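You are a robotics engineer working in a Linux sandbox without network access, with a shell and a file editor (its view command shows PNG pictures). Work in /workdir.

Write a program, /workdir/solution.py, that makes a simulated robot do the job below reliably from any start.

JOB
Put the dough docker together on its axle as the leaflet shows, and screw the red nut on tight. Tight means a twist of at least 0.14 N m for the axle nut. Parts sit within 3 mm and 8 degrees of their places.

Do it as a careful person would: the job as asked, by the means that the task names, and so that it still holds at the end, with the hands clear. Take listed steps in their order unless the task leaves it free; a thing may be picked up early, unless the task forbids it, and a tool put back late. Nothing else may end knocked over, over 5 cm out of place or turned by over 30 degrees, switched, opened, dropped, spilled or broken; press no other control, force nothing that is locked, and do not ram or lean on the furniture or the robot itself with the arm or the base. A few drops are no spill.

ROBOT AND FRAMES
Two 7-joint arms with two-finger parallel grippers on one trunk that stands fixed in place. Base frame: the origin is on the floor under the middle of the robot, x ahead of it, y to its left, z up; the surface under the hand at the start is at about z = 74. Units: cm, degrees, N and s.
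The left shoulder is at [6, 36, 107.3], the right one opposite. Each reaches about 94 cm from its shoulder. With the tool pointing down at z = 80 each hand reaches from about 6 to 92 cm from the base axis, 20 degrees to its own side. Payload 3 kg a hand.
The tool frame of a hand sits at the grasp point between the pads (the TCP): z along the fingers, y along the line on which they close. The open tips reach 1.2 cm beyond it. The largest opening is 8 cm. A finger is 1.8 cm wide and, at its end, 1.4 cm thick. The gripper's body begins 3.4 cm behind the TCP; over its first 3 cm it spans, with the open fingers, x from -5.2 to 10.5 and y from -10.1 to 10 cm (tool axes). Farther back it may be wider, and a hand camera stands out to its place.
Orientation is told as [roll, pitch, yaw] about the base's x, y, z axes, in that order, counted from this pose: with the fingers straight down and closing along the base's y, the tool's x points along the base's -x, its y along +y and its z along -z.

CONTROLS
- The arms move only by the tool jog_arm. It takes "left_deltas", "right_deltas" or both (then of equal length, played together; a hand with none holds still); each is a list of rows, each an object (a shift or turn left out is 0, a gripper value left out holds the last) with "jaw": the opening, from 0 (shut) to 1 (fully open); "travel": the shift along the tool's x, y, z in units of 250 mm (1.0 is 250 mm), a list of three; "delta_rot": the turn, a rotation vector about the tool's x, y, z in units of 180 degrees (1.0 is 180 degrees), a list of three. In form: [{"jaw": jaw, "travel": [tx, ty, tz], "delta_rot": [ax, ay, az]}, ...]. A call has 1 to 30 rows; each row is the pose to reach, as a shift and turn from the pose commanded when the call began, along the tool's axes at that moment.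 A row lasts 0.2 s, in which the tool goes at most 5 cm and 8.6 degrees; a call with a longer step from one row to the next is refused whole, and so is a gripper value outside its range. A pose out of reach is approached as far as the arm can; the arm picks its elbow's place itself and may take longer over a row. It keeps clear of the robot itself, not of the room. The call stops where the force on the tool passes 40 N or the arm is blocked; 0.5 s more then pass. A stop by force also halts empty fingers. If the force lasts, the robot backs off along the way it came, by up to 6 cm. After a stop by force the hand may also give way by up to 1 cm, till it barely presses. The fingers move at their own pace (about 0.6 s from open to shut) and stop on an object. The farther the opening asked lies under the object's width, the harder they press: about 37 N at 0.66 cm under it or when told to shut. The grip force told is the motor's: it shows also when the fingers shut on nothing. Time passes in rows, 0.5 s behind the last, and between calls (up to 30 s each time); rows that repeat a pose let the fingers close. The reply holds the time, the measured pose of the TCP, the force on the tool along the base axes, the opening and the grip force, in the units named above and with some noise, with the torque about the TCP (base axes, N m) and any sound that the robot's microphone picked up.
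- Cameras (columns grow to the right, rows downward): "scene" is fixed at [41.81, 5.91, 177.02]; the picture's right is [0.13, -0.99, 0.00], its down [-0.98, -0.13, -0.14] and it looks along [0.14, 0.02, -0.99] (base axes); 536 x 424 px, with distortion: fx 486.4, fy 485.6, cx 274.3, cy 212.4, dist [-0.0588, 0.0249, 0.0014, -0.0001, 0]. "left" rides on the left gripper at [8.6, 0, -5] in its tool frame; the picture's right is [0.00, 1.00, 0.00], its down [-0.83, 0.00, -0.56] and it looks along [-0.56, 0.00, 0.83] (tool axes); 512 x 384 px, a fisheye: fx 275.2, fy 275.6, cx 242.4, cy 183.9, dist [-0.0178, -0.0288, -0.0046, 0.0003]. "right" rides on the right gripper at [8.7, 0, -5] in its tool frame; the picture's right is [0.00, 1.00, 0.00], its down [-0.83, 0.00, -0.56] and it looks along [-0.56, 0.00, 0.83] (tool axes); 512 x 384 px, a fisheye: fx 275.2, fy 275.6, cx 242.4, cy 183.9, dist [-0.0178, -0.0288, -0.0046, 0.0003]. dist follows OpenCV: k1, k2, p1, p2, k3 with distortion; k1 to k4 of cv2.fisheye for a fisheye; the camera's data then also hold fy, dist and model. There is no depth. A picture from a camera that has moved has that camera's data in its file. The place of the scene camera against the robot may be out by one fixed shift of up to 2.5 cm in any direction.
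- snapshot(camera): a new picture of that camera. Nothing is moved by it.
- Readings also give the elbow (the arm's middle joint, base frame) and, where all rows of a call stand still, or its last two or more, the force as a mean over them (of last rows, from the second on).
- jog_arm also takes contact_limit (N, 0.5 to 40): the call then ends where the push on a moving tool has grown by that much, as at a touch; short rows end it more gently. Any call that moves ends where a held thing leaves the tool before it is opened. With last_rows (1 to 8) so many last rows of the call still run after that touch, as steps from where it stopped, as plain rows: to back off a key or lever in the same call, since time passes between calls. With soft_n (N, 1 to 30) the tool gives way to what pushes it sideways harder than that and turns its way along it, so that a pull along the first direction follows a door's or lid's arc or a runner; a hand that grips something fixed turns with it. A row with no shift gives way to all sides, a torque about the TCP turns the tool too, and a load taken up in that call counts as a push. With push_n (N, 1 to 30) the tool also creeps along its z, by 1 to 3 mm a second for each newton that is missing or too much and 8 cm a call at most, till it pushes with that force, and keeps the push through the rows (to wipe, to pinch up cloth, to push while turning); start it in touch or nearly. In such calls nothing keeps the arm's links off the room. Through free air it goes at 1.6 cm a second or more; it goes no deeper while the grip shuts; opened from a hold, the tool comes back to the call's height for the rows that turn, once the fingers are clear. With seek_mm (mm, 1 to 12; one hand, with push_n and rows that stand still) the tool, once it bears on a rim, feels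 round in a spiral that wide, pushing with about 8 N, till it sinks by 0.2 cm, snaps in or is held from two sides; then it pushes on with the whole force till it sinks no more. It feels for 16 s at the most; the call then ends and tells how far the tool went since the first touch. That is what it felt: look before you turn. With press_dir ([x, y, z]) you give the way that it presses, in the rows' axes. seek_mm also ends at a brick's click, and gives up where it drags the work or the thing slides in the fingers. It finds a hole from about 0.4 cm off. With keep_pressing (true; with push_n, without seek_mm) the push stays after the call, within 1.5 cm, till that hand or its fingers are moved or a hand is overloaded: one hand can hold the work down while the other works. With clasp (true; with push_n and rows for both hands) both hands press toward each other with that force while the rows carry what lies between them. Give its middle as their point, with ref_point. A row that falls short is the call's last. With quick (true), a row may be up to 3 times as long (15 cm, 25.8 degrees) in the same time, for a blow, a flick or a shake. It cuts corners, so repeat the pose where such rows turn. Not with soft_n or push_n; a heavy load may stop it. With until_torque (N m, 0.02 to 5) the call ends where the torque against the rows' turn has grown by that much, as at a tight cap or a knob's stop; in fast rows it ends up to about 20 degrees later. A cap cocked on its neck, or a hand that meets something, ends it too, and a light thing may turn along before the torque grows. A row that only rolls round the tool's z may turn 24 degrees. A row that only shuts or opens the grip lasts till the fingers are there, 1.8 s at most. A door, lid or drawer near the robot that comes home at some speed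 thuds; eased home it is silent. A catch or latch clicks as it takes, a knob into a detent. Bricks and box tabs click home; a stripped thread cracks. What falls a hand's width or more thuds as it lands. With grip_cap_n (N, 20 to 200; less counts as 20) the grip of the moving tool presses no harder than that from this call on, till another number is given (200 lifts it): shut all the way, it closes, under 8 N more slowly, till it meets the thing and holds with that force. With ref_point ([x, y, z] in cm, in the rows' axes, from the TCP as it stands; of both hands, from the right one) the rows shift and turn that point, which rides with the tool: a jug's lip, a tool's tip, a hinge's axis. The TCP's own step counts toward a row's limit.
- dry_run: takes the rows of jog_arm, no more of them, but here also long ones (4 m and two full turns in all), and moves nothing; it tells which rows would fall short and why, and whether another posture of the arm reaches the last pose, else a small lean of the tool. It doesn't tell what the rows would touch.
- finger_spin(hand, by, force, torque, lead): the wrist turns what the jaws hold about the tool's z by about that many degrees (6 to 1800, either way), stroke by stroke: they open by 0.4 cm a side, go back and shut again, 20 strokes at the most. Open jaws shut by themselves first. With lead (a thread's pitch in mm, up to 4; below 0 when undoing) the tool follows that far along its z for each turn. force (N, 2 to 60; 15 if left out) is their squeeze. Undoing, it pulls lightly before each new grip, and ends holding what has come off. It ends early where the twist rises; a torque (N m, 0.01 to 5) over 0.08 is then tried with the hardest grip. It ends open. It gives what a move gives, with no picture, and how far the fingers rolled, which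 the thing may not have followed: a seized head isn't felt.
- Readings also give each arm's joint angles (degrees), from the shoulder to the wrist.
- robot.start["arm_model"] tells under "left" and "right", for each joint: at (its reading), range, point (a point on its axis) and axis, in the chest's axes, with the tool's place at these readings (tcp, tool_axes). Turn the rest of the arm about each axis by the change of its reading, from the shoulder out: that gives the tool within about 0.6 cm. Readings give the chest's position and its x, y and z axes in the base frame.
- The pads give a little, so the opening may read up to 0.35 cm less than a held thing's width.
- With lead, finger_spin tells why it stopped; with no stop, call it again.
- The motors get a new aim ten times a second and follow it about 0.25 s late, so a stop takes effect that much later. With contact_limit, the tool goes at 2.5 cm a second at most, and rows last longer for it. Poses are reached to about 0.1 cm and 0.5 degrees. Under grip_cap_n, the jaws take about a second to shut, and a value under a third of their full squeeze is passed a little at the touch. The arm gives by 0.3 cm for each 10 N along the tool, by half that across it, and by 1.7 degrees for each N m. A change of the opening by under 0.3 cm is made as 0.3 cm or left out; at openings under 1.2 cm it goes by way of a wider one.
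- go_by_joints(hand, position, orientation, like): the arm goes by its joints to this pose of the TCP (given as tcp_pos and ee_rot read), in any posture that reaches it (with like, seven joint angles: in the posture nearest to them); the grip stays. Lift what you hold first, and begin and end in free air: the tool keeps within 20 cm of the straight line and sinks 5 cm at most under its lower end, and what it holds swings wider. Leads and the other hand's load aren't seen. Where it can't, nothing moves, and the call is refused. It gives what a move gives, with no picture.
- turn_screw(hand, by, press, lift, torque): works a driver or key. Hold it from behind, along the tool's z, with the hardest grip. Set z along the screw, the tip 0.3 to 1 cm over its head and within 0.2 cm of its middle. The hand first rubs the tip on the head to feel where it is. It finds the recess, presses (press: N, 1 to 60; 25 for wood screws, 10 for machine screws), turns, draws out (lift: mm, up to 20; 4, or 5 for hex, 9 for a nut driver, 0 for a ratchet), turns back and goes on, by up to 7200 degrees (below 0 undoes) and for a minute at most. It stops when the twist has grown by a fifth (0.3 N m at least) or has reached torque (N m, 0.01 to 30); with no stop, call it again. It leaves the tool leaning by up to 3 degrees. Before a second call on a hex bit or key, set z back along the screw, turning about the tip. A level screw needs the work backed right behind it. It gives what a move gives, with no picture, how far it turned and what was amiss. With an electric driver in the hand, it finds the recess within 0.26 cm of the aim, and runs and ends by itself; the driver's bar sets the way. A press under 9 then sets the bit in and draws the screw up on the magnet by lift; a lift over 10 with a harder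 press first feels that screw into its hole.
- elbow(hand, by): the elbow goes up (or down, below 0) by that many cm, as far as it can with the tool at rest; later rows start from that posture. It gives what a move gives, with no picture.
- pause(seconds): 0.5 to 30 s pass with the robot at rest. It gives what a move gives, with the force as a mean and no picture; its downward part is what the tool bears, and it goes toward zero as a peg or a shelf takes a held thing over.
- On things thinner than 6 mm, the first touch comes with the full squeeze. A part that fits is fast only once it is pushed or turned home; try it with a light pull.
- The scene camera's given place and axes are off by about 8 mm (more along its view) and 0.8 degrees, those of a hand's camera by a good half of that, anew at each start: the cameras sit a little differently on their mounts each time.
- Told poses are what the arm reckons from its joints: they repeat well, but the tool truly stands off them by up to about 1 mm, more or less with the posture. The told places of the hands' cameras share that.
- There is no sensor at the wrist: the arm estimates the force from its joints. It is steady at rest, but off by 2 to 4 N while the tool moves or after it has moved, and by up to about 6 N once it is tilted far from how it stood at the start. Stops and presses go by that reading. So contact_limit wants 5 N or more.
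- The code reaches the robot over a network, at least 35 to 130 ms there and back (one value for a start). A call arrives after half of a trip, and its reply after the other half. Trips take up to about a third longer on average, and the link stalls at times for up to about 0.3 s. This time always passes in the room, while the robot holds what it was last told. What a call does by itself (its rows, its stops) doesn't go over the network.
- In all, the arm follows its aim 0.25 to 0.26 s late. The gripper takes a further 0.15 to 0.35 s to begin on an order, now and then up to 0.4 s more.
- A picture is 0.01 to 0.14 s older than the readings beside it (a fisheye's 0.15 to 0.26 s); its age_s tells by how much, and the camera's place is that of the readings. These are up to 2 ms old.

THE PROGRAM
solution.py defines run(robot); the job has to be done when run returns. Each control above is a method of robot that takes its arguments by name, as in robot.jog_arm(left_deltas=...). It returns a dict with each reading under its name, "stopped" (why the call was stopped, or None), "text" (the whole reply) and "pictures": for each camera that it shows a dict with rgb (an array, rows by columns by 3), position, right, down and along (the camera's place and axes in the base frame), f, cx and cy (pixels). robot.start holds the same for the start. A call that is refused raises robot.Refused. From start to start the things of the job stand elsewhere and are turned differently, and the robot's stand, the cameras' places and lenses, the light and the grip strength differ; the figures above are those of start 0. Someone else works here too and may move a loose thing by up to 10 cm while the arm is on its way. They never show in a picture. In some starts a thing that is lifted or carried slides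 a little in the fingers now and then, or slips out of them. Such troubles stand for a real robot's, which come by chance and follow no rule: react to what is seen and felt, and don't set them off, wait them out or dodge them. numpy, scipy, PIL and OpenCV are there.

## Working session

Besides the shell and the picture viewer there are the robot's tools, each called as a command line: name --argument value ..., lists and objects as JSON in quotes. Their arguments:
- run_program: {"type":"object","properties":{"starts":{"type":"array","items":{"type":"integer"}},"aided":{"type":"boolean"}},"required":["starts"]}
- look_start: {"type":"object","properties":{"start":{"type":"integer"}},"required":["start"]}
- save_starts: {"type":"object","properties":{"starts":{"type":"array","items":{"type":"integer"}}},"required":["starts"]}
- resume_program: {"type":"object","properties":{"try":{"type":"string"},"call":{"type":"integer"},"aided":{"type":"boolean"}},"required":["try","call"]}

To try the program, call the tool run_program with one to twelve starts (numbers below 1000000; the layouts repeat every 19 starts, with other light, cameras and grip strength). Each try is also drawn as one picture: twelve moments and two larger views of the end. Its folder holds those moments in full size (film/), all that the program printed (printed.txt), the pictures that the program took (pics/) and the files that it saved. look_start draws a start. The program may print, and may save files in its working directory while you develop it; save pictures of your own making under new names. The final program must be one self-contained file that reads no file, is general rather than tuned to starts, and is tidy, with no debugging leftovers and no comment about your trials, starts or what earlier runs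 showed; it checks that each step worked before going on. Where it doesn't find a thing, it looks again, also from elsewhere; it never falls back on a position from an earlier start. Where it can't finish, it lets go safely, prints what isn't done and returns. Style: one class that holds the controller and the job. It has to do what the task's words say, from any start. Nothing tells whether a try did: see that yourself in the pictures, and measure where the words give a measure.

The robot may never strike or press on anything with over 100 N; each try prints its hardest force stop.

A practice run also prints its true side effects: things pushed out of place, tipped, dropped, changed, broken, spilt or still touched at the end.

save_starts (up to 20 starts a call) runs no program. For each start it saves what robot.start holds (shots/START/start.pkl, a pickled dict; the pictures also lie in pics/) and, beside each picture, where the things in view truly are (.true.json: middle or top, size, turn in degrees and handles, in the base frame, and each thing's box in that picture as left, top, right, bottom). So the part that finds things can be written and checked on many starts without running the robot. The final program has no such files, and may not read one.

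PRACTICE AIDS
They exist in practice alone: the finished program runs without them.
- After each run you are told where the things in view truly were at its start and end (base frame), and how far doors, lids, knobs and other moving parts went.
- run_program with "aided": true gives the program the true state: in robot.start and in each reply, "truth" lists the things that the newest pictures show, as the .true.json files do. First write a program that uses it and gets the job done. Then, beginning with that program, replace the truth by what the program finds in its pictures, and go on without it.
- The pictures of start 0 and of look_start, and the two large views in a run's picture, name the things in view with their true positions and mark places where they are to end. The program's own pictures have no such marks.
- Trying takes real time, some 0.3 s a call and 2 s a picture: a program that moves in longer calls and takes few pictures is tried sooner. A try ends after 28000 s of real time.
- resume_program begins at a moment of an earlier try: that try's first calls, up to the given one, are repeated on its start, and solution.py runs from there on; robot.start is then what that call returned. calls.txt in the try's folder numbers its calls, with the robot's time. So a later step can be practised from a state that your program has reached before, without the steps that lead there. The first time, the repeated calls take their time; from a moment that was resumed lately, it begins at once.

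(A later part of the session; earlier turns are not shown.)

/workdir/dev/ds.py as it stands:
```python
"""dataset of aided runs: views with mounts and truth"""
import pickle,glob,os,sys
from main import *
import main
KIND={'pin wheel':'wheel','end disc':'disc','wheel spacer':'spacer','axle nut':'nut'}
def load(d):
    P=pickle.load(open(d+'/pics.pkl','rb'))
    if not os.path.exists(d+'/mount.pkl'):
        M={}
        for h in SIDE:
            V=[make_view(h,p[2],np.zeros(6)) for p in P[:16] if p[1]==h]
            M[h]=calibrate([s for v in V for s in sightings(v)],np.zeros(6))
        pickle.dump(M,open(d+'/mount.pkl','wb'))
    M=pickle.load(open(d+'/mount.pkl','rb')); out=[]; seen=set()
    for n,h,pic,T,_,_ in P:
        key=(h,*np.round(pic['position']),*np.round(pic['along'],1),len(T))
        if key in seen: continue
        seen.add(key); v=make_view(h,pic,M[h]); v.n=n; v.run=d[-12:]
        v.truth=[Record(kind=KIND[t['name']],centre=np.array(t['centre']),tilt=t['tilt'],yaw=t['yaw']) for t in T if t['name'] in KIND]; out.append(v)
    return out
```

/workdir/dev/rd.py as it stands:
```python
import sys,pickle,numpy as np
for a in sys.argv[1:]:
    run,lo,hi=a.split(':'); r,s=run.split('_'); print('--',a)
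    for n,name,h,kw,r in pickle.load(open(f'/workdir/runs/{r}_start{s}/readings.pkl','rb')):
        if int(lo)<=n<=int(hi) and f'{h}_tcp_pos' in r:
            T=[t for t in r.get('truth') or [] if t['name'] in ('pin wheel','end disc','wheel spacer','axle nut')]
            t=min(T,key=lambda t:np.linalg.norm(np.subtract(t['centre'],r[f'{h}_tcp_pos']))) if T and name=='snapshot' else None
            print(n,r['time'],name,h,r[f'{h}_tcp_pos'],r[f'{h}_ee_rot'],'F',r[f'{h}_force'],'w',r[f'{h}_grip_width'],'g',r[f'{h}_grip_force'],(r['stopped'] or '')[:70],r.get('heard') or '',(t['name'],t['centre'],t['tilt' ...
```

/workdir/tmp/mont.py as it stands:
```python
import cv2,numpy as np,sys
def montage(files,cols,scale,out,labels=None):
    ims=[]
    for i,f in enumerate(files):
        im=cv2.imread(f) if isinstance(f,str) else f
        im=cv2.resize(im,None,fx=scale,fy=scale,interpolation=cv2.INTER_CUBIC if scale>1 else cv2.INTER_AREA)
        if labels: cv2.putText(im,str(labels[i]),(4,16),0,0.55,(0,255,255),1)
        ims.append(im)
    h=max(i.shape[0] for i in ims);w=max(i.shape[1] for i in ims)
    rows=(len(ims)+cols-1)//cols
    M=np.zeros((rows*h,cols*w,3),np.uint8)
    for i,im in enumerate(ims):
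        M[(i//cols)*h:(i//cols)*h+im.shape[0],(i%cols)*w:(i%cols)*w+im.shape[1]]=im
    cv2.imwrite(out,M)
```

run_program --starts '[100,203,197,96,207,219,108,112]' --aided true

```text
start 100: the program ran to its end; ended at 1557 s after 992 calls; force stops 0; side effects: none; picture: runs/027_start100/film.png
truly, at the start (base frame, cm): end disc middle [64.7, 10.7, 74.4], turned -119.0 degrees; pin wheel middle [56.1, 12.3, 74.6], turned 84.0 degrees; wheel spacer middle [74.2, -29.2, 74.5], turned -83.0 degrees; pin wheel middle [69.8, 29.8, 74.6], turned 168.0 degrees; wheel spacer middle [64.8, -17.6, 74.5], turned 48.0 degrees; pin wheel middle [85.9, -1.0, 74.6], turned 65.0 degrees; wheel spacer middle [53.1, -12.3, 74.5], turned 4.0 degrees; pin wheel middle [85.2, 21.9, 74.6], turned 122.0 degrees; wheel spacer middle [66.8, -12.9, 74.5], turned 123.0 degrees; pin wheel middle [85.6, -9.4, 74.6], turned 77.0 degrees; end disc middle [61.9, -5.2, 74.4], turned -143.0 degrees; axle nut middle [73.0, 12.5, 74.9], turned 122.0 degrees; docker frame middle [73.3, -6.4, 82.8], turned -90.0 degrees
truly, at the end (base frame, cm): end disc middle [73.3, 0.9, 77.0], turned -169.0 degrees; pin wheel middle [73.3, 0.9, 84.5], turned 135.0 degrees; pin wheel middle [73.3, 0.9, 78.0], turned -165.0 degrees; pin wheel middle [73.3, 0.9, 80.2], turned -165.0 degrees; pin wheel middle [73.3, 1.0, 86.7], turned -104.0 degrees; pin wheel middle [73.3, 1.0, 82.3], turned 78.0 degrees; end disc middle [73.3, 1.0, 87.7], turned -112.0 degrees; axle nut middle [73.3, 1.0, 89.1], turned 162.0 degrees; stone spring middle [65.3, -36.5, 74.8], turned -90.0 degrees; bed stone middle [65.3, -43.5, 74.8], turned -90.0 degrees; stone casing middle [73.8, -43.5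, 76.6], turned -90.0 degrees; crank washer middle [72.3, -36.5, 74.2], turned -90.0 degrees; cork pad middle [65.3, -51.5, 74.4], turned -90.0 degrees

start 203: the program ran to its end; ended at 1140 s after 689 calls; force stops 0; side effects: none; picture: runs/027_start203/film.png
truly, at the start (base frame, cm): end disc middle [57.2, -5.1, 74.4], turned -72.0 degrees; pin wheel middle [49.0, -20.4, 74.6], turned 21.0 degrees; wheel spacer middle [73.7, -12.0, 74.5], turned 47.0 degrees; pin wheel middle [64.6, 22.1, 74.6], turned -112.0 degrees; wheel spacer middle [55.7, -16.7, 74.5], turned -155.0 degrees; pin wheel middle [47.1, 7.9, 74.6], turned 177.0 degrees; wheel spacer middle [57.5, -11.8, 74.5], turned 15.0 degrees; pin wheel middle [72.7, 37.1, 74.6], turned 38.0 degrees; wheel spacer middle [76.0, 12.0, 74.5], turned -138.0 degrees; pin wheel middle [51.0, -0.7, 74.6], turned -86.0 degrees; end disc middle [71.3, -5.7, 74.4], turned 36.0 degrees; axle nut middle [69.8, -19.8, 74.9], turned -80.0 degrees; stone spring middle [55.3, -31.5, 74.8], turned -90.0 degrees; stone casing middle [63.8, -38.5, 76.6], turned -90.0 degrees; bed stone middle [55.3, -38.5, 74.8], turned -90.0 degrees; crank washer middle [62.3, -31.5, 74.2], turned -90.0 degrees
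truly, at the end (base frame, cm): end disc middle [63.3, 6.0, 77.0], turned -71.0 degrees; pin wheel middle [63.3, 6.0, 86.7], turned 15.0 degrees; pin wheel middle [63.3, 6.0, 82.3], turned -76.0 degrees; pin wheel middle [63.3, 6.0, 80.2], turned -136.0 degrees; wheel spacer middle [63.3, 6.0, 85.6], turned -24.0 degrees; pin wheel middle [63.3, 6.0, 78.0], turned 41.0 degrees; pin wheel middle [63.3, 6.0, 84.5], turned -105.0 degrees; end disc middle [63.3, 6.0, 87.7], turned 35.0 degrees; axle nut middle [63.3, 6.0, 89.1], turned -140.0 degrees; stone casing middle [63.8, -38.5, 76.6], turned -90.0 degrees; stone spring middle [55.3, -31.5, 74.8], turned -90.0 degrees; bed stone middle [55.3, -38.5, 74.8], turned -90.0 degrees; crank washer middle [62.3, -31.5, 74.2], turned -90.0 degrees; cork pad middle [55.3, -46.5, 74.4], turned -90.0 degrees; runner stone middle [63.3, -47.2, 75.0], turned -90.0 degrees; crank nut middle [70.3, -31.0, 74.9], turned -90.0 degrees

start 197: the program ran to its end; ended at 980 s after 591 calls; force stops 0; side effects: none; picture: runs/027_start197/film.png
truly, at the start (base frame, cm): end disc middle [49.8, 6.3, 74.4], turned -19.0 degrees; pin wheel middle [62.4, -17.3, 74.6], turned -101.0 degrees; wheel spacer middle [78.3, 9.7, 74.5], turned 144.0 degrees; pin wheel middle [91.3, 24.4, 74.6], turned -13.0 degrees; wheel spacer middle [50.3, -3.0, 74.5], turned -58.0 degrees; pin wheel middle [68.1, 24.2, 74.6], turned -147.0 degrees; wheel spacer middle [72.7, 8.0, 74.5], turned -162.0 degrees; pin wheel middle [69.3, 14.4, 74.6], turned -154.0 degrees; wheel spacer middle [76.0, -12.0, 74.5], turned 86.0 degrees; pin wheel middle [76.5, 0.2, 74.6], turned -138.0 degrees; end disc middle [51.6, 16.7,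 74.4], turned -163.0 degrees; axle nut middle [74.2, -18.0, 74.9], turned -88.0 degrees; docker frame middle [63.3, -1.4, 82.8], turned -90.0 degrees; stone spring middle [55.3, -31.5, 74.8], turned -90.0 degrees; crank washer middle [62.3, -31.5, 74.2], turned -90.0 degrees
truly, at the end (base frame, cm): end disc middle [63.3, 6.0, 87.7], turned -70.0 degrees; pin wheel middle [63.3, 6.0, 80.2], turned -165.0 degrees; pin wheel middle [63.3, 6.0, 86.7], turned -45.0 degrees; pin wheel middle [63.3, 6.0, 78.0], turned -136.0 degrees; wheel spacer middle [63.3, 6.0, 85.6], turned -33.0 degrees; pin wheel middle [63.3, 5.9, 82.3], turned -166.0 degrees; pin wheel middle [63.3, 6.0, 84.5], turned -105.0 degrees; end disc middle [63.3, 6.0, 77.0], turned -133.0 degrees; axle nut middle [63.3, 6.0, 89.1], turned -108.0 degrees; stone casing middle [63.8, -38.5, 76.6], turned -90.0 degrees; stone spring middle [55.3, -31.5, 74.8], turned -90.0 degrees; bed stone middle [55.3, -38.5, 74.8], turned -90.0 degrees; crank washer middle [62.3, -31.5, 74.2], turned -90.0 degrees; cork pad middle [55.3, -46.5, 74.4], turned -90.0 degrees; runner stone middle [63.3, -47.2, 75.0], turned -90.0 degrees; crank nut middle [70.3, -31.0, 74.9], turned -90.0 degrees

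start 96: the program ran to its end; ended at 929 s after 568 calls; force stops 0; side effects: none; picture: runs/027_start96/film.png
truly, at the start (base frame, cm): end disc middle [43.6, -0.9, 74.4], turned -177.0 degrees; pin wheel middle [60.7, 32.3, 74.6], turned -173.0 degrees; wheel spacer middle [71.6, -17.0, 74.5], turned 122.0 degrees; pin wheel middle [65.8, 9.7, 74.6], turned 141.0 degrees; wheel spacer middle [68.9, -2.0, 74.5], turned 13.0 degrees; pin wheel middle [46.6, 14.2, 74.6], turned 87.0 degrees; wheel spacer middle [76.4, -9.2, 74.5], turned 68.0 degrees; pin wheel middle [50.7, -8.6, 74.6], turned -10.0 degrees; wheel spacer middle [57.1, -25.3, 74.5], turned -80.0 degrees; pin wheel middle [75.9, 7.1, 74.6], turned 2.0 degrees; end disc middle [63.8, 20.2, 74.4], turned 74.0 degrees; axle nut middle [54.5, 9.6, 74.9], turned -41.0 degrees; docker frame middle [63.3, -6.3, 82.8], turned -90.0 degrees; stone spring middle [55.3, -36.5, 74.8], turned -90.0 degrees; crank washer middle [62.3, -36.5, 74.2], turned -90.0 degrees; bed stone middle [55.3, -43.5, 74.8], turned -90.0 degrees
truly, at the end (base frame, cm): end disc middle [63.3, 1.0, 77.0], turned 133.0 degrees; pin wheel middle [63.3, 1.0, 78.0], turned -167.0 degrees; pin wheel middle [63.3, 1.0, 86.7], turned 105.0 degrees; pin wheel middle [63.3, 1.0, 84.5], turned 135.0 degrees; pin wheel middle [63.3, 1.0, 80.2], turned -45.0 degrees; pin wheel middle [63.3, 1.0, 82.3], turned 15.0 degrees; end disc middle [63.3, 1.0, 87.7], turned 103.0 degrees; axle nut middle [63.3, 1.0, 89.1], turned -1.0 degrees; stone spring middle [55.3, -36.5, 74.8], turned -90.0 degrees; stone casing middle [63.8, -43.5, 76.6], turned -90.0 degrees; bed stone middle [55.3, -43.5, 74.8], turned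 -90.0 degrees; crank washer middle [62.3, -36.5, 74.2], turned -90.0 degrees; crank nut middle [70.3, -36.0, 74.9], turned -90.0 degrees; cork pad middle [55.3, -51.5, 74.4], turned -90.0 degrees; docker frame middle [63.3, -6.4, 82.8], turned -90.0 degrees; runner stone middle [63.3, -52.2, 75.0], turned -90.0 degrees

start 207: the program ran to its end; ended at 2169 s after 1565 calls; force stops 0; side effects: none; picture: runs/027_start207/film.png
truly, at the start (base frame, cm): end disc middle [65.3, 17.8, 74.4], turned -137.0 degrees; pin wheel middle [62.6, 26.0, 74.6], turned 105.0 degrees; wheel spacer middle [54.7, 1.9, 74.5], turned 11.0 degrees; pin wheel middle [35.1, 10.9, 74.6], turned -175.0 degrees; wheel spacer middle [67.7, -2.8, 74.5], turned -4.0 degrees; pin wheel middle [53.9, 23.9, 74.6], turned 171.0 degrees; wheel spacer middle [44.0, 4.0, 74.5], turned -158.0 degrees; pin wheel middle [60.9, 36.4, 74.6], turned -38.0 degrees; wheel spacer middle [68.5, -17.1, 74.5], turned 34.0 degrees; pin wheel middle [75.0, 31.5, 74.6], turned 154.0 degrees; end disc middle [74.4, -12.6, 74.4], turned -73.0 degrees; axle nut middle [76.0, 3.4, 74.9], turned 40.0 degrees; docker frame middle [63.3, -1.4, 82.8], turned -90.0 degrees; dough docker leaflet middle [92.7, -1.6, 87.3], turned -91.0 degrees; crank nut middle [70.3, -31.0, 74.9], turned -90.0 degrees
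truly, at the end (base frame, cm): end disc middle [65.3, 17.8, 74.4], turned -137.0 degrees; pin wheel middle [63.3, 6.0, 82.3], turned 135.0 degrees; pin wheel middle [63.3, 6.0, 84.5], turned 104.0 degrees; pin wheel middle [63.3, 6.0, 78.0], turned -166.0 degrees; pin wheel middle [60.9, 36.4, 74.6], turned -38.0 degrees; pin wheel middle [63.3, 6.0, 80.2], turned 168.0 degrees; end disc middle [63.3, 6.0, 77.0], turned -92.0 degrees; axle nut middle [76.0, 3.4, 74.9], turned 40.0 degrees; stone casing middle [63.8, -38.5, 76.6], turned -90.0 degrees; stone spring middle [55.3, -31.5, 74.8], turned -90.0 degrees; bed stone middle [55.3, -38.5, 74.8], turned -90.0 degrees; crank washer middle [62.3, -31.5, 74.2], turned -90.0 degrees; cork pad middle [55.3, -46.5, 74.4], turned -90.0 degrees; runner stone middle [63.3, -47.2, 75.0], turned -90.0 degrees; crank nut middle [70.3, -31.0, 74.9], turned -90.0 degrees; crank grip middle [77.8, -32.5, 75.9], turned -90.0 degrees
Stopped: the spacer could not be put on the axle. Not done: spacer, wheel, disc, nut.

start 219: the program ran to its end; ended at 1119 s after 654 calls; force stops 0; side effects: none; picture: runs/027_start219/film.png
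truly, at the start (base frame, cm): end disc middle [58.6, -0.9, 74.4], turned -172.0 degrees; pin wheel middle [76.1, 20.0, 74.6], turned -112.0 degrees; wheel spacer middle [49.9, 6.8, 74.5], turned 165.0 degrees; pin wheel middle [49.6, -0.8, 74.6], turned 19.0 degrees; wheel spacer middle [62.5, -21.8, 74.5], turned 127.0 degrees; pin wheel middle [62.8, 19.3, 74.6], turned 78.0 degrees; wheel spacer middle [74.8, -17.8, 74.5], turned 44.0 degrees; pin wheel middle [74.1, 33.5, 74.6], turned 163.0 degrees; wheel spacer middle [69.6, -17.2, 74.5], turned -38.0 degrees; pin wheel middle [90.0, 35.0, 74.6], turned 58.0 degrees; end disc middle [80.6, -2.4, 74.4], turned -24.0 degrees; axle nut middle [56.0, -8.4, 74.9], turned 52.0 degrees; stone spring middle [60.3, -31.5, 74.8], turned -90.0 degrees; docker frame middle [68.3, -1.3, 82.8], turned -90.0 degrees; bed stone middle [60.3, -38.5, 74.8], turned -90.0 degrees
truly, at the end (base frame, cm): end disc middle [68.3, 6.0, 87.7], turned 178.0 degrees; pin wheel middle [68.3, 6.0, 84.5], turned -75.0 degrees; pin wheel middle [68.3, 6.0, 80.2], turned 78.0 degrees; pin wheel middle [68.3, 6.0, 78.0], turned 105.0 degrees; pin wheel middle [68.3, 6.0, 82.3], turned 165.0 degrees; pin wheel middle [68.3, 6.0, 86.7], turned 14.0 degrees; end disc middle [68.3, 6.0, 77.0], turned 166.0 degrees; axle nut middle [68.3, 6.0, 89.1], turned -5.0 degrees; stone spring middle [60.3, -31.5, 74.8], turned -90.0 degrees; bed stone middle [60.3, -38.5, 74.8], turned -90.0 degrees; stone casing middle [68.8, -38.5, 76.6], turned -90.0 degrees; cork pad middle [60.3, -46.5, 74.4], turned -90.0 degrees; crank washer middle [67.3, -31.5, 74.2], turned -90.0 degrees; runner stone middle [68.3, -47.2, 75.0], turned -90.0 degrees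; crank nut middle [75.3, -31.0, 74.9], turned -90.0 degrees

start 108: the program ran to its end; ended at 1035 s after 628 calls; force stops 0; side effects: none; picture: runs/027_start108/film.png
truly, at the start (base frame, cm): end disc middle [57.2, -5.1, 74.4], turned -72.0 degrees; pin wheel middle [49.0, -20.4, 74.6], turned 21.0 degrees; wheel spacer middle [73.7, -12.1, 74.5], turned 47.0 degrees; pin wheel middle [64.6, 22.1, 74.6], turned -112.0 degrees; wheel spacer middle [55.7, -16.8, 74.5], turned -155.0 degrees; pin wheel middle [47.1, 7.8, 74.6], turned 177.0 degrees; wheel spacer middle [57.5, -11.8, 74.5], turned 15.0 degrees; pin wheel middle [72.7, 37.1, 74.6], turned 38.0 degrees; wheel spacer middle [76.0, 12.0, 74.5], turned -138.0 degrees; pin wheel middle [51.0, -0.7, 74.6], turned -86.0 degrees; end disc middle [71.3, -5.7, 74.4], turned 36.0 degrees; axle nut middle [69.8, -19.8, 74.9], turned -80.0 degrees; docker frame middle [63.3, -1.4, 82.8], turned -90.0 degrees; stone spring middle [55.3, -31.5, 74.8], turned -90.0 degrees; crank washer middle [62.3, -31.5, 74.2], turned -90.0 degrees; bed stone middle [55.3, -38.5, 74.8], turned -90.0 degrees
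truly, at the end (base frame, cm): end disc middle [63.3, 6.0, 77.0], turned -69.0 degrees; pin wheel middle [63.3, 6.0, 86.7], turned 13.0 degrees; pin wheel middle [63.3, 6.0, 82.3], turned -75.0 degrees; pin wheel middle [63.3, 6.0, 80.2], turned -134.0 degrees; wheel spacer middle [63.3, 6.0, 85.6], turned -26.0 degrees; pin wheel middle [63.3, 6.0, 78.0], turned 45.0 degrees; pin wheel middle [63.3, 6.0, 84.5], turned -106.0 degrees; end disc middle [63.3, 6.0, 87.7], turned 36.0 degrees; axle nut middle [63.3, 6.0, 89.1], turned -140.0 degrees; stone casing middle [63.8, -38.5, 76.6], turned -90.0 degrees; stone spring middle [55.3, -31.5, 74.8], turned -90.0 degrees; bed stone middle [55.3, -38.5, 74.8], turned -90.0 degrees; crank washer middle [62.3, -31.5, 74.2], turned -90.0 degrees; cork pad middle [55.3, -46.5, 74.4], turned -90.0 degrees; runner stone middle [63.3, -47.2, 75.0], turned -90.0 degrees; crank nut middle [70.3, -31.0, 74.9], turned -90.0 degrees

start 112: the program ran to its end; ended at 2411 s after 1794 calls; force stops 0; side effects: none; picture: runs/027_start112/film.png
truly, at the start (base frame, cm): end disc middle [65.3, 17.9, 74.4], turned -137.0 degrees; pin wheel middle [62.6, 26.0, 74.6], turned 105.0 degrees; wheel spacer middle [54.7, 1.9, 74.5], turned 11.0 degrees; pin wheel middle [35.1, 10.9, 74.6], turned -175.0 degrees; pin wheel middle [53.9, 23.9, 74.6], turned 171.0 degrees; wheel spacer middle [44.0, 4.0, 74.5], turned -158.0 degrees; pin wheel middle [60.9, 36.4, 74.6], turned -38.0 degrees; wheel spacer middle [68.5, -17.1, 74.5], turned 34.0 degrees; pin wheel middle [74.9, 31.6, 74.6], turned 154.0 degrees; end disc middle [74.4, -12.6, 74.4], turned -73.0 degrees; axle nut middle [76.0, 3.4, 74.9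], turned 40.0 degrees; docker frame middle [63.3, -1.3, 82.8], turned -90.0 degrees; stone spring middle [55.3, -31.5, 74.8], turned -90.0 degrees; crank washer middle [62.3, -31.5, 74.2], turned -90.0 degrees; crank nut middle [70.3, -31.0, 74.9], turned -90.0 degrees; stone casing middle [63.8, -38.5, 76.6], turned -90.0 degrees
truly, at the end (base frame, cm): end disc middle [65.3, 17.9, 74.4], turned -137.0 degrees; pin wheel middle [63.3, 6.0, 82.3], turned 134.0 degrees; pin wheel middle [63.3, 6.0, 84.5], turned 104.0 degrees; pin wheel middle [63.3, 6.0, 78.0], turned 180.0 degrees; pin wheel middle [60.9, 36.4, 74.6], turned -38.0 degrees; pin wheel middle [63.3, 6.0, 80.2], turned 164.0 degrees; end disc middle [63.3, 6.0, 77.0], turned -93.0 degrees; axle nut middle [76.0, 3.4, 74.9], turned 40.0 degrees; stone casing middle [63.8, -38.5, 76.6], turned -90.0 degrees; stone spring middle [55.3, -31.5, 74.8], turned -90.0 degrees; bed stone middle [55.3, -38.5, 74.8], turned -90.0 degrees; crank washer middle [62.3, -31.5, 74.2], turned -90.0 degrees; cork pad middle [55.3, -46.5, 74.4], turned -90.0 degrees; runner stone middle [63.3, -47.2, 75.0], turned -90.0 degrees; crank nut middle [70.3, -31.0, 74.9], turned -90.0 degrees; crank grip middle [77.8, -32.5, 75.9], turned -90.0 degrees
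Stopped: the spacer could not be put on the axle. Not done: spacer, wheel, disc, nut.
```

```bash
cd /workdir && export OMP_NUM_THREADS=1 OPENBLAS_NUM_THREADS=1; python dev/sum.py 027 2>&1 | cut -c1-220 | head -90; grep -n "parts \[" runs/027_start207/log.txt | cut -c1-700; grep -n "add_part\|make_room" runs/027_start207/log.txt
```

```text
96 calls 568 t 929 cpu 71.38 wall-elbow 13.4 F 18 top 0.93 spin 720 720 679! 2! | sd; 1@209 seek 3.57; 11@539 seek -0.10  
100 calls 992 t 1557 cpu 135.01 wall-elbow 13.9 F 12 top 0.00 spin 720 720 671! 2! | sd; -1@157 SLIP z=89.69; sd; -1@209 SLIP z=83.64; -1@209 miss; sd; 2@346 SLIP z=83.40; 2@368 regain False; 2@408 exam 0.0; 5@514 miss; 
108 calls 628 t 1035 cpu 92.58 wall-elbow 19.1 F 19 top 0.95 spin 720 720 674! 2! | sd; sd; 4@339 seek 3.48; sd; 11@599 seek 0.03  
112 calls 1794 t 2411 cpu 195.68 wall-elbow 18.4 F 11 top 0.96 spin  | 2@200 search; 2@311 exam 0.0; 4@364 search; 4@470 exam 0.0; 5@523 seek 0.62; 6@528 search; 6@636 exam 0.0; 7@692 seek 1.01; 8@697 search; 8@774 searc
197 calls 591 t 980 cpu 70.92 wall-elbow 16.3 F 13 top 0.89 spin 720 720 673! 18! | sd; 0@184 seek 3.65; 5@347 seek 3.52; 6@375 seek 3.57; sd; 11@561 seek -0.03  
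203 calls 689 t 1140 cpu 96.54 wall-elbow 19.1 F 6 top 0.88 spin 720 720 674! 2! | sd; sd; 1@246 seek 3.51; 8@455 search; 8@494 exam 0.0; 8@504 miss; 8@534 exam 0.0; 11@659 seek 0.02  
207 calls 1565 t 2169 cpu 195.25 wall-elbow 19.0 F 8 top 0.96 spin  | 2@198 search; 2@312 exam 0.0; 4@363 search; 4@412 exam 0.0; 8@545 search; 8@634 search; 8@721 search; 8@800 search; 8@874 search; 8@951 search; 8@974 
219 calls 654 t 1119 cpu 71.67 wall-elbow 16.1 F 12 top 0.08 spin 720 720 679! 2! | sd; sd; 9@505 SLIP z=84.87; 9@526 regain False; 9@529 search; 11@624 seek 0.15  
3: 131   164.9 parts [<wheel [60.82 36.32 74.  ]> <wheel [74.97 31.54 74.  ]> <disc [ 74.36 -12.61  74.  ]> <spacer [43.96  3.97 74.  ]> <nut [75.92  3.33 74.  ]> <wheel [34.98 10.85 74.  ]> <spacer [54.67  1.86 74.  ]> <spacer [67.71 -2.84 74.  ]> <spacer [ 68.51 -17.13  74.  ]> <disc [65.22 17.82 74.  ]> <wheel [53.84 23.97 74.  ]> <wheel [62.57 26.   74.  ]>]
4: 131   164.9 > make_room
9: 137   194.8 > add_part disc
27: 167   236.2 > add_part wheel
44: 198   275.9 > add_part spacer
64: 335   460.5 > add_part wheel
81: 363   495.3 > add_part spacer
102: 433   593.7 > add_part wheel
119: 469   641.0 > add_part spacer
136: 491   668.5 > add_part wheel
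153: 527   719.7 > add_part spacer
```

```bash
cd /workdir && sed -n 4,63p runs/027_start207/log.txt | cut -c1-200; sed -n 153,200p runs/027_start207/log.txt | cut -c1-200
```

```text
 131   164.9 > make_room
 131   164.9   > approach 
 131   164.9     = best_grasp -> <spacer [67.71 -2.84 74.  ] right [ 68.7   -2.84  75.6  180.   -20.  ] rel=-20 sure=True lean=0,0 direct=False cost=12.2>
 137   194.8     = best_grasp -> None
 137   194.8     = best_grasp -> None
 137   194.8 > add_part disc
 137   194.8   = best_grasp -> <disc [ 74.36 -12.61  74.  ] right [ 74.36 -12.61  75.45  20.     0.  ] rel=0 sure=True lean=0,0 direct=True cost=0.5>
 137   194.8   > approach 
 137   194.8     = best_grasp -> <disc [ 74.36 -12.61  74.  ] right [ 74.36 -12.61  75.45  20.     0.  ] rel=0 sure=True lean=0,0 direct=True cost=0.5>
 148   210.1     = best_grasp -> <disc [ 74.38 -12.59  74.  ] right [ 74.38 -12.59  75.45  20.     0.  ] rel=0 sure=True lean=0,0 direct=True cost=0.0>
 148   210.1   < approach <disc [ 74.38 -12.59  74.  ] right [ 74.38 -12.59  75.45  20.     0.  ] rel=0 sure=True lean=0,0 direct=True cost=0.0>
 148   210.1   > pick <disc [ 74.38 -12.59  74.  ] right [ 74.38 -12.59  75.45  20.     0.  ] rel=0 sure=True lean=0,0 direct=True cost=0.0>
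 151   217.0     = lower right 75.45 -> 0.00
 153   219.9     = holds right -> True 3.22
 153   219.9     = holds right -> True 3.22
 153   219.9   < pick True
 159   226.4   = holds right -> True 3.22
 159   226.4   > thread_on right disc
 161   227.5     HELD end disc centre-tcp [-0.07  0.01 -1.  ] tilt 0 w 3.22
 163   232.7     = lower right 86.60 15 -> 0.00
 164   234.2     ! jog_arm right  pos [63.27 6.04 86.73] w 4.70 {'heard': 'thud'}
 164   234.2   < thread_on True
 167   236.2   = top_score right disc -> 1.00
 167   236.2 > add_part wheel
 167   236.2   = best_grasp -> <wheel [53.84 23.97 74.  ] left [ 53.84  23.97  75.45 -24.7    0.  ] rel=0 sure=True lean=0,0 direct=True cost=0.5>
 167   236.2   > approach 
 167   236.2     = best_grasp -> <wheel [53.84 23.97 74.  ] left [ 53.84  23.97  75.45 -24.7    0.  ] rel=0 sure=True lean=0,0 direct=True cost=0.5>
 179   250.4     = best_grasp -> <wheel [53.86 23.9  74.  ] left [ 53.86  23.9   75.45 -24.19   0.  ] rel=0 sure=True lean=0,0 direct=True cost=0.0>
 179   250.4   < approach <wheel [53.86 23.9  74.  ] left [ 53.86  23.9   75.45 -24.19   0.  ] rel=0 sure=True lean=0,0 direct=True cost=0.0>
 179   250.4   > pick <wheel [53.86 23.9  74.  ] left [ 53.86  23.9   75.45 -24.19   0.  ] rel=0 sure=True lean=0,0 direct=True cost=0.0>
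 182   257.4     = lower left 75.45 -> 0.00
 184   260.0     = holds left -> True 4.73
 184   260.0     = holds left -> True 4.73
 184   260.0   < pick True
 190   266.4   = holds left -> True 4.73
 190   266.4   > thread_on left wheel
 192   267.4     HELD pin wheel centre-tcp [ 0.11 -0.09 -0.8 ] tilt 0 w 4.73
 194   272.6     = lower left 86.60 15 -> 0.00
 195   273.8   < thread_on True
 198   275.9   = top_score left wheel -> 0.96
 198   275.9 > add_part spacer
 198   275.9   > search spacer 0
 277   378.6   > approach 
 277   378.6     = best_grasp -> <spacer [43.93  3.98 74.  ] left [ 43.93   3.98  75.45 -50.     0.  ] rel=0 sure=True lean=0,0 direct=True cost=0.5>
 292   400.9     = best_grasp -> <spacer [43.94  4.03 74.  ] left [ 43.94   4.03  75.45 -50.     0.  ] rel=0 sure=True lean=0,0 direct=True cost=0.0>
 292   400.9   < approach <spacer [43.94  4.03 74.  ] left [ 43.94   4.03  75.45 -50.     0.  ] rel=0 sure=True lean=0,0 direct=True cost=0.0>
 292   400.9   > examine <spacer [43.94  4.03 74.  ] left [ 43.94   4.03  75.45 -50.     0.  ] rel=0 sure=True lean=0,0 direct=True cost=0.0>
 312   425.7     = best_grasp -> <spacer [43.95  4.   74.  ] left [ 43.95   4.    75.45 -50.     0.  ] rel=0 sure=True lean=0.0,220.0 direct=True cost=0.5>
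 312   425.7   < examine <spacer [43.95  4.   74.  ] left [ 43.95   4.    75.45 -50.     0.  ] rel=0 sure=True lean=0.0,220.0 direct=True cost=0.5>
 312   425.7   > pick <spacer [43.95  4.   74.  ] left [ 43.95   4.    75.45 -50.     0.  ] rel=0 sure=True lean=0.0,220.0 direct=True cost=0.5>
 319   440.8     = lower left 75.45 -> 0.00
 321   443.1     = holds left -> True 1.82
 321   443.1     = holds left -> True 1.82
 321   443.1   < pick True
 327   451.0   = holds left -> True 1.82
 327   451.0   > thread_on left spacer
 329   452.1     HELD wheel spacer centre-tcp [ 0.01  0.01 -0.9 ] tilt 1 w 1.82
 331   457.3     = lower left 86.60 15 -> 0.00
 332   458.5   < thread_on True
 335   460.5   = top_score left spacer -> 1.00
 527   719.7 > add_part spacer
 527   719.7   = best_grasp -> <spacer [67.79 -2.84 74.  ] left [  68.75   -2.84   75.58 -180.    -15.  ] rel=-15 sure=True lean=0,0 direct=False cost=14.5>
 527   719.7   > approach 
 527   719.7     = best_grasp -> <spacer [67.79 -2.84 74.  ] left [  68.75   -2.84   75.58 -180.    -15.  ] rel=-15 sure=True lean=0,0 direct=False cost=14.5>
 545   752.7     = best_grasp -> None
 545   752.7     = best_grasp -> None
 545   752.7   > search spacer 1
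 623   860.1   > approach 
 623   860.1     = best_grasp -> <spacer [67.8 -2.8 74. ] right [ 68.79  -2.8   75.6  180.   -20.  ] rel=-20 sure=False lean=0,0 direct=False cost=8.1>
 634   877.9     = best_grasp -> None
 634   877.9     = best_grasp -> None
 634   877.9   > search spacer 2
 706   980.0   > approach 
 706   980.0     = best_grasp -> <spacer [67.8 -2.8 74. ] right [ 68.79  -2.8   75.6  180.   -20.  ] rel=-20 sure=False lean=0,0 direct=False cost=10.1>
 721  1011.8     = best_grasp -> None
 721  1011.8     = best_grasp -> None
 721  1011.8   > search spacer 3
 800  1123.3   > approach 
 800  1123.3     = best_grasp -> None
 800  1123.3   > search spacer 4
 874  1218.6   > approach 
 874  1218.6     = best_grasp -> None
 874  1218.6   > search spacer 5
 951  1319.3   > approach 
 951  1319.3     = best_grasp -> None
 951  1319.3   > search spacer 6
 964  1339.7     = best_grasp -> <spacer [67.78 -2.83 74.  ] left [  68.75   -2.83   75.58 -180.    -15.  ] rel=-15 sure=True lean=0,0 direct=False cost=16.5>
 964  1339.7   > approach 
 964  1339.7     = best_grasp -> <spacer [67.78 -2.83 74.  ] left [  68.75   -2.83   75.58 -180.    -15.  ] rel=-15 sure=True lean=0,0 direct=False cost=16.5>
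 974  1355.8     = best_grasp -> None
 974  1355.8     = best_grasp -> None
 974  1355.8   > search spacer 7
1054  1464.8   > approach 
1054  1464.8     = best_grasp -> <spacer [67.8 -2.8 74. ] right [ 68.79  -2.8   75.6  180.   -20.  ] rel=-20 sure=False lean=0,0 direct=False cost=12.1>
1064  1481.6     = best_grasp -> None
1064  1481.6     = best_grasp -> None
1064  1481.6   > search spacer 8
1137  1584.8   > approach 
1137  1584.8     = best_grasp -> None
1137  1584.8   > search spacer 9
1218  1691.8   > approach 
1218  1691.8     = best_grasp -> <spacer [67.8 -2.8 74. ] left [  68.76   -2.8    75.58 -180.    -15.  ] rel=-15 sure=False lean=0,0 direct=False cost=12.3>
1234  1720.5     = best_grasp -> None
1234  1720.5     = best_grasp -> None
1234  1720.5   > search spacer 10
1316  1832.0   > approach 
1316  1832.0     = best_grasp -> None
1316  1832.0   > search spacer 11
```

```bash
cd /workdir && export OMP_NUM_THREADS=1 OPENBLAS_NUM_THREADS=1; cat dev/show.py; python dev/rd.py 027_207:131:138 | cut -c1-250; python dev/show.py 027_start207:137 027_start207:545 027_start207:634 027_start207:974; grep -n "67.7\|67.8" runs/025_start207/log.txt | cut -c1-200 | head -20
```

```text
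import pickle,sys,cv2,numpy as np
sys.path.insert(0,'/workdir/tmp')
from mont import montage
def pics(run): return pickle.load(open(f'/workdir/runs/{run}/pics.pkl','rb'))
if __name__=='__main__':
    ims=[];labs=[]
    for a in sys.argv[1:]:
        run,n=a.split(':'); P=pics(run); p=min(P,key=lambda p:abs(p[0]-int(n)))
        ims.append(np.ascontiguousarray(p[2]['rgb'][...,::-1])); labs.append(f'{run[-3:]}:{p[0]}')
    montage(ims,min(3,len(ims)),1.0,'/workdir/tmp/a.png',labs)
-- 027_207:131:138
132 190.4 jog_arm right [63.3, 5.91, 93.44] [-0.1, 0.2, 179.7] F [-2.9, -0.6, 2.4] w 3.25 g 0.0   
133 191.2 jog_arm right [63.31, 5.88, 94.87] [-0.1, 0.2, 179.7] F [-1.3, -1.3, -0.2] w 3.25 g 0.1   
134 192.5 jog_arm right [68.65, -2.88, 94.83] [-0.4, -19.6, -179.9] F [-1.1, -2.3, 4.0] w 3.25 g 0.1   
135 193.7 jog_arm right [68.74, -2.88, 83.68] [-0.3, -19.8, -179.9] F [-0.9, -2.2, 3.4] w 3.25 g 0.1   
136 194.8 pause right [68.7, -2.87, 83.63] [-0.2, -19.8, -179.9] F [-0.8, -1.7, 4.0] w 3.25 g 0.0   
138 196.7 jog_arm right [68.7, -2.87, 83.62] [-0.2, -19.8, -179.9] F [-0.8, -1.8, 4.0] w 4.76 g 0.0   
3: 127   176.0 parts [<wheel [60.78 36.37 74.  ]> <wheel [74.96 31.54 74.  ]> <disc [ 74.39 -12.63  74.  ]> <spacer [43.92  3.95 74.  ]> <nut [75.89  3.32 74.  ]> <wheel [34.95 10.82 74.  ]> <spacer [
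6: 127   176.0     = best_grasp -> <spacer [67.71 -2.84 74.  ] right [ 68.7   -2.84  75.69 180.   -20.  ] rel=-20 sure=True lean=0,0 direct=False cost=11.8>
```

View /workdir/tmp/a.png

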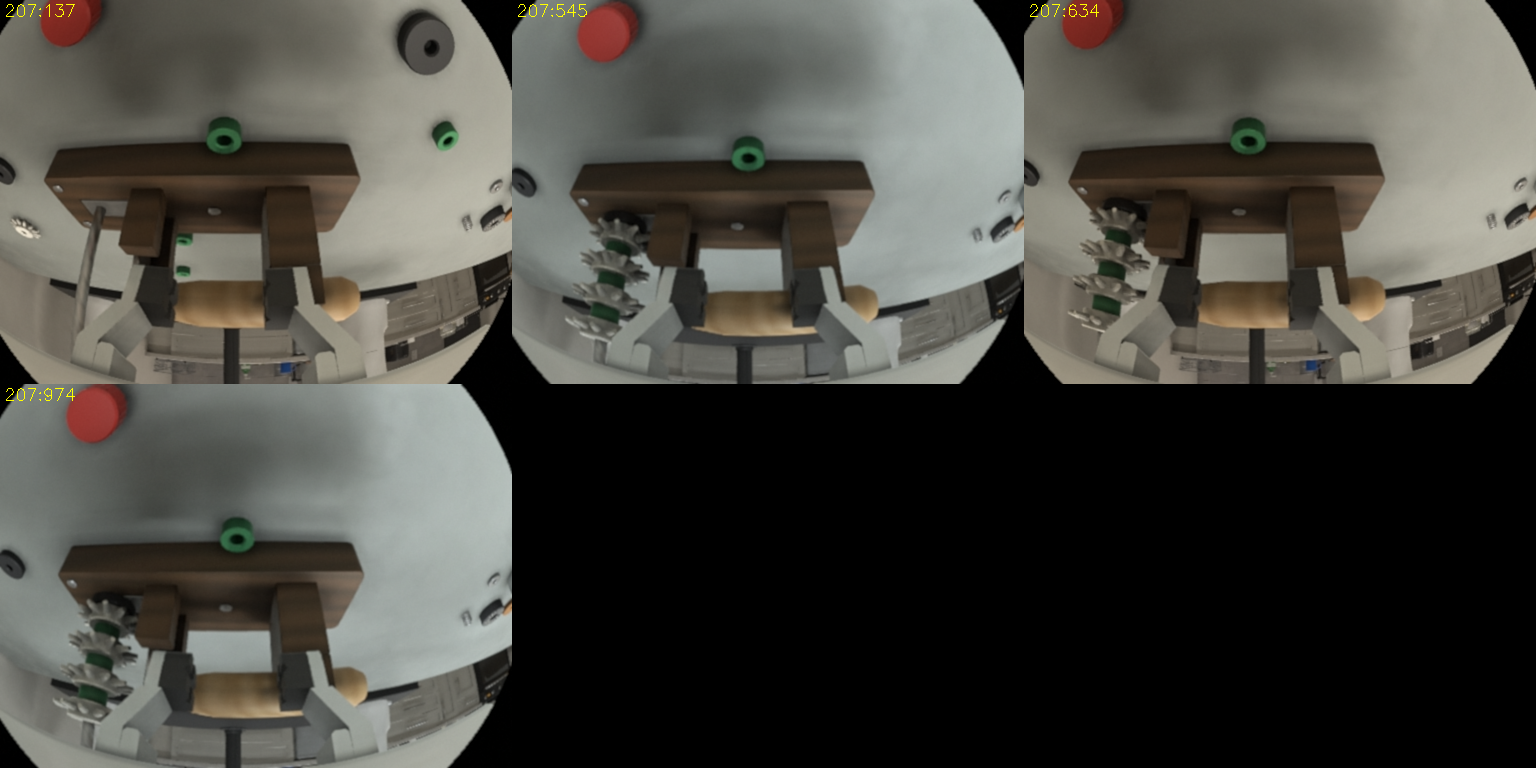

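```bash
cd /workdir && export OMP_NUM_THREADS=1 OPENBLAS_NUM_THREADS=1; cat dev/t25.py; grep -n "^ *[0-9]* *[0-9.]* axle " runs/027_start207/log.txt runs/027_start112/log.txt runs/027_start203/log.txt| cut -c1-400; grep -n "search\|miss\|exam\|pick\|best_grasp" runs/027_start203/log.txt | sed -n 40,75p | cut -c1-200
```

```text
"""phantoms on empty table; sure / doubtful statistics"""
from ds import *
from multiprocessing import Pool
R=pickle.load(open('../tmp/cands.pkl','rb'))
def job(i):
    cv2.setNumThreads(1); v,L=R[i]; v.brown=make_view(0,dict(rgb=v.rgb,right=[1,0,0],down=[0,1,0],along=[0,0,1],dist=0,position=[0,0,0],f=1,fy=1,cx=0,cy=0),np.zeros(6)).brown; rng=np.random.default_rng(i); out=[]
    for g in L:
        p=fit_part(v,g)
        if g.true and p: out.append((g.kind,'close' if v.eye[2]<93 and length(project(v,g.foot)-[242,170])<100 else 'far',p.sure,p.misfit,p.oversize,0))
        elif p and g.foot[1]<-28 and g.kind=='disc': out.append((g.kind,'kit',p.sure,p.misfit,p.oversize,0))
    for k in SHAPES:
        for _ in range(2):
            r=rays(v,rng.uniform([120,40],[360,220])); f=v.eye+r*(74-v.eye[2])/r[2]
            if any(length(t.centre[:2]-f[:2])<5 for t in v.truth) or f[0]>80: continue
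            p=fit_part(v,Record(kind=k,foot=f,spin=0))
            if p: out.append((k,'empty',p.sure and length(p.foot-f)<1,p.misfit,p.oversize,0))
    return out
if __name__=='__main__':
    O=sum(Pool(2).map(job,range(len(R))),[]); np.set_printoptions(precision=2,suppress=True)
    for k in SHAPES:
        for c in('close','far','empty','kit'):
            a=np.array([o[2:] for o in O if o[:2]==(k,c)],float)
            if len(a): s=a[a[:,0]>0]; print(k,c,len(a),'sure',len(s),'misfit',np.percentile(a[:,1],[0,50,100]),'size',np.percentile(a[:,2],[0,50,100]),'contrast of sure',np.percentile(s[:,3],[0,5,50,100]) if len(s) else '', s[:5,1:3].tolist() if c=='kit' else '')
runs/027_start207/log.txt:2: 131   164.9 axle {'left': array([63.29,  5.99]), 'right': array([63.27,  5.99])} mount {'left': array([ 0.26, -0.12,  0.07, -0.  ,  0.  ,  0.  ]), 'right': array([ 0.93,  0.15,  0.46, -0.  ,  0.  ,  0.01])}
runs/027_start112/log.txt:2: 133   174.3 axle {'left': array([63.41,  5.97]), 'right': array([63.29,  6.08])} mount {'left': array([ 0.17, -0.25,  0.06, -0.  , -0.  ,  0.  ]), 'right': array([ 0.41,  0.04,  0.21,  0.  ,  0.  , -0.01])}
runs/027_start203/log.txt:2: 132   174.1 axle {'left': array([63.4 ,  5.96]), 'right': array([63.3 ,  6.04])} mount {'left': array([ 0.07, -0.21,  0.19, -0.01,  0.  ,  0.  ]), 'right': array([-0.3 , -0.07, -0.38, -0.  , -0.  , -0.  ])}
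147: 380   554.7   = best_grasp -> <spacer [ 73.8  -12.04  74.  ] right [ 73.8  -12.04  75.45  20.     0.  ] rel=0 sure=True lean=0,0 direct=True cost=0.5>
149: 380   554.7     = best_grasp -> <spacer [ 73.8  -12.04  74.  ] right [ 73.8  -12.04  75.45  20.     0.  ] rel=0 sure=True lean=0,0 direct=True cost=0.5>
150: 399   577.4     = best_grasp -> <spacer [ 73.76 -11.99  74.  ] right [ 73.76 -11.99  75.45  20.     0.  ] rel=0 sure=True lean=0,0 direct=True cost=0.0>
152: 399   577.4   > pick <spacer [ 73.76 -11.99  74.  ] right [ 73.76 -11.99  75.45  20.     0.  ] rel=0 sure=True lean=0,0 direct=True cost=0.0>
156: 404   586.7   < pick True
164: 418   603.5   = best_grasp -> <wheel [50.98 -0.62 74.  ] right [50.98 -0.62 75.45 18.93  0.  ] rel=0 sure=True lean=0,0 direct=True cost=0.6>
166: 418   603.5     = best_grasp -> <wheel [50.98 -0.62 74.  ] right [50.98 -0.62 75.45 18.93  0.  ] rel=0 sure=True lean=0,0 direct=True cost=0.6>
167: 427   612.2     = best_grasp -> <wheel [51.   -0.71 74.  ] right [51.   -0.71 75.45 19.29  0.  ] rel=0 sure=True lean=0,0 direct=True cost=0.1>
169: 427   612.2   > pick <wheel [51.   -0.71 74.  ] right [51.   -0.71 75.45 19.29  0.  ] rel=0 sure=True lean=0,0 direct=True cost=0.1>
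173: 432   622.0   < pick True
181: 446   638.0   = best_grasp -> <spacer [ 57.49 -11.81  74.  ] right [ 57.4  -11.83  75.6   10.   -20.  ] rel=-20 sure=True lean=0,0 direct=False cost=5.8>
183: 446   638.0     = best_grasp -> <spacer [ 57.49 -11.81  74.  ] right [ 57.4  -11.83  75.6   10.   -20.  ] rel=-20 sure=True lean=0,0 direct=False cost=5.8>
184: 455   650.8     = best_grasp -> None
185: 455   650.8     = best_grasp -> None
186: 455   650.8   > search spacer 1
187: 463   659.3     = best_grasp -> <spacer [ 57.5  -11.82  74.  ] right [ 57.45 -11.9   75.6   60.   -20.  ] rel=-20 sure=True lean=0,0 direct=False cost=6.6>
189: 463   659.3     = best_grasp -> <spacer [ 57.5  -11.82  74.  ] right [ 57.45 -11.9   75.6   60.   -20.  ] rel=-20 sure=True lean=0,0 direct=False cost=6.6>
190: 473   675.2     = best_grasp -> <spacer [ 57.48 -11.78  74.  ] right [ 57.43 -11.85  75.6   60.   -20.  ] rel=-20 sure=True lean=0,0 direct=False cost=6.0>
192: 473   675.2   > examine <spacer [ 57.48 -11.78  74.  ] right [ 57.43 -11.85  75.6   60.   -20.  ] rel=-20 sure=True lean=0,0 direct=False cost=6.0>
193: 494   701.6     = best_grasp -> <spacer [ 57.49 -11.75  74.  ] right [ 57.45 -11.83  75.6   60.   -20.  ] rel=-20 sure=True lean=0.0,250.0 direct=False cost=6.6>
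194: 494   701.6   < examine <spacer [ 57.49 -11.75  74.  ] right [ 57.45 -11.83  75.6   60.   -20.  ] rel=-20 sure=True lean=0.0,250.0 direct=False cost=6.6>
195: 494   701.6   > pick <spacer [ 57.49 -11.75  74.  ] right [ 57.45 -11.83  75.6   60.   -20.  ] rel=-20 sure=True lean=0.0,250.0 direct=False cost=6.6>
199: 504   720.2   < pick False
201: 507   722.5   = best_grasp -> <spacer [ 51.71 -13.6   74.  ] right [ 51.71 -13.6   75.45  40.     0.  ] rel=0 sure=True lean=0,0 direct=True cost=0.8>
203: 507   722.5     = best_grasp -> <spacer [ 51.71 -13.6   74.  ] right [ 51.71 -13.6   75.45  40.     0.  ] rel=0 sure=True lean=0,0 direct=True cost=0.8>
204: 515   729.9     = best_grasp -> <spacer [ 51.75 -13.64  74.  ] right [ 51.75 -13.64  75.45  40.     0.  ] rel=0 sure=True lean=0,0 direct=True cost=0.0>
206: 515   729.9   > examine <spacer [ 51.75 -13.64  74.  ] right [ 51.75 -13.64  75.45  40.     0.  ] rel=0 sure=True lean=0,0 direct=True cost=0.0>
207: 534   753.1     = best_grasp -> <spacer [ 51.77 -13.62  74.  ] right [ 51.77 -13.62  75.45  40.     0.  ] rel=0 sure=True lean=0.0,70.0 direct=True cost=0.5>
208: 534   753.1   < examine <spacer [ 51.77 -13.62  74.  ] right [ 51.77 -13.62  75.45  40.     0.  ] rel=0 sure=True lean=0.0,70.0 direct=True cost=0.5>
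209: 534   753.1   > pick <spacer [ 51.77 -13.62  74.  ] right [ 51.77 -13.62  75.45  40.     0.  ] rel=0 sure=True lean=0.0,70.0 direct=True cost=0.5>
213: 544   770.1   < pick True
221: 558   786.9   = best_grasp -> <wheel [ 49.01 -20.4   74.  ] right [ 49.01 -20.4   75.45   6.22   0.  ] rel=0 sure=True lean=0,0 direct=True cost=0.6>
223: 558   786.9     = best_grasp -> <wheel [ 49.01 -20.4   74.  ] right [ 49.01 -20.4   75.45   6.22   0.  ] rel=0 sure=True lean=0,0 direct=True cost=0.6>
224: 567   796.0     = best_grasp -> <wheel [ 49.05 -20.35  74.  ] right [ 49.05 -20.35  75.45   6.26   0.  ] rel=0 sure=True lean=0,0 direct=True cost=0.1>
226: 567   796.0   > pick <wheel [ 49.05 -20.35  74.  ] right [ 49.05 -20.35  75.45   6.26   0.  ] rel=0 sure=True lean=0,0 direct=True cost=0.1>
230: 572   805.8   < pick True
```

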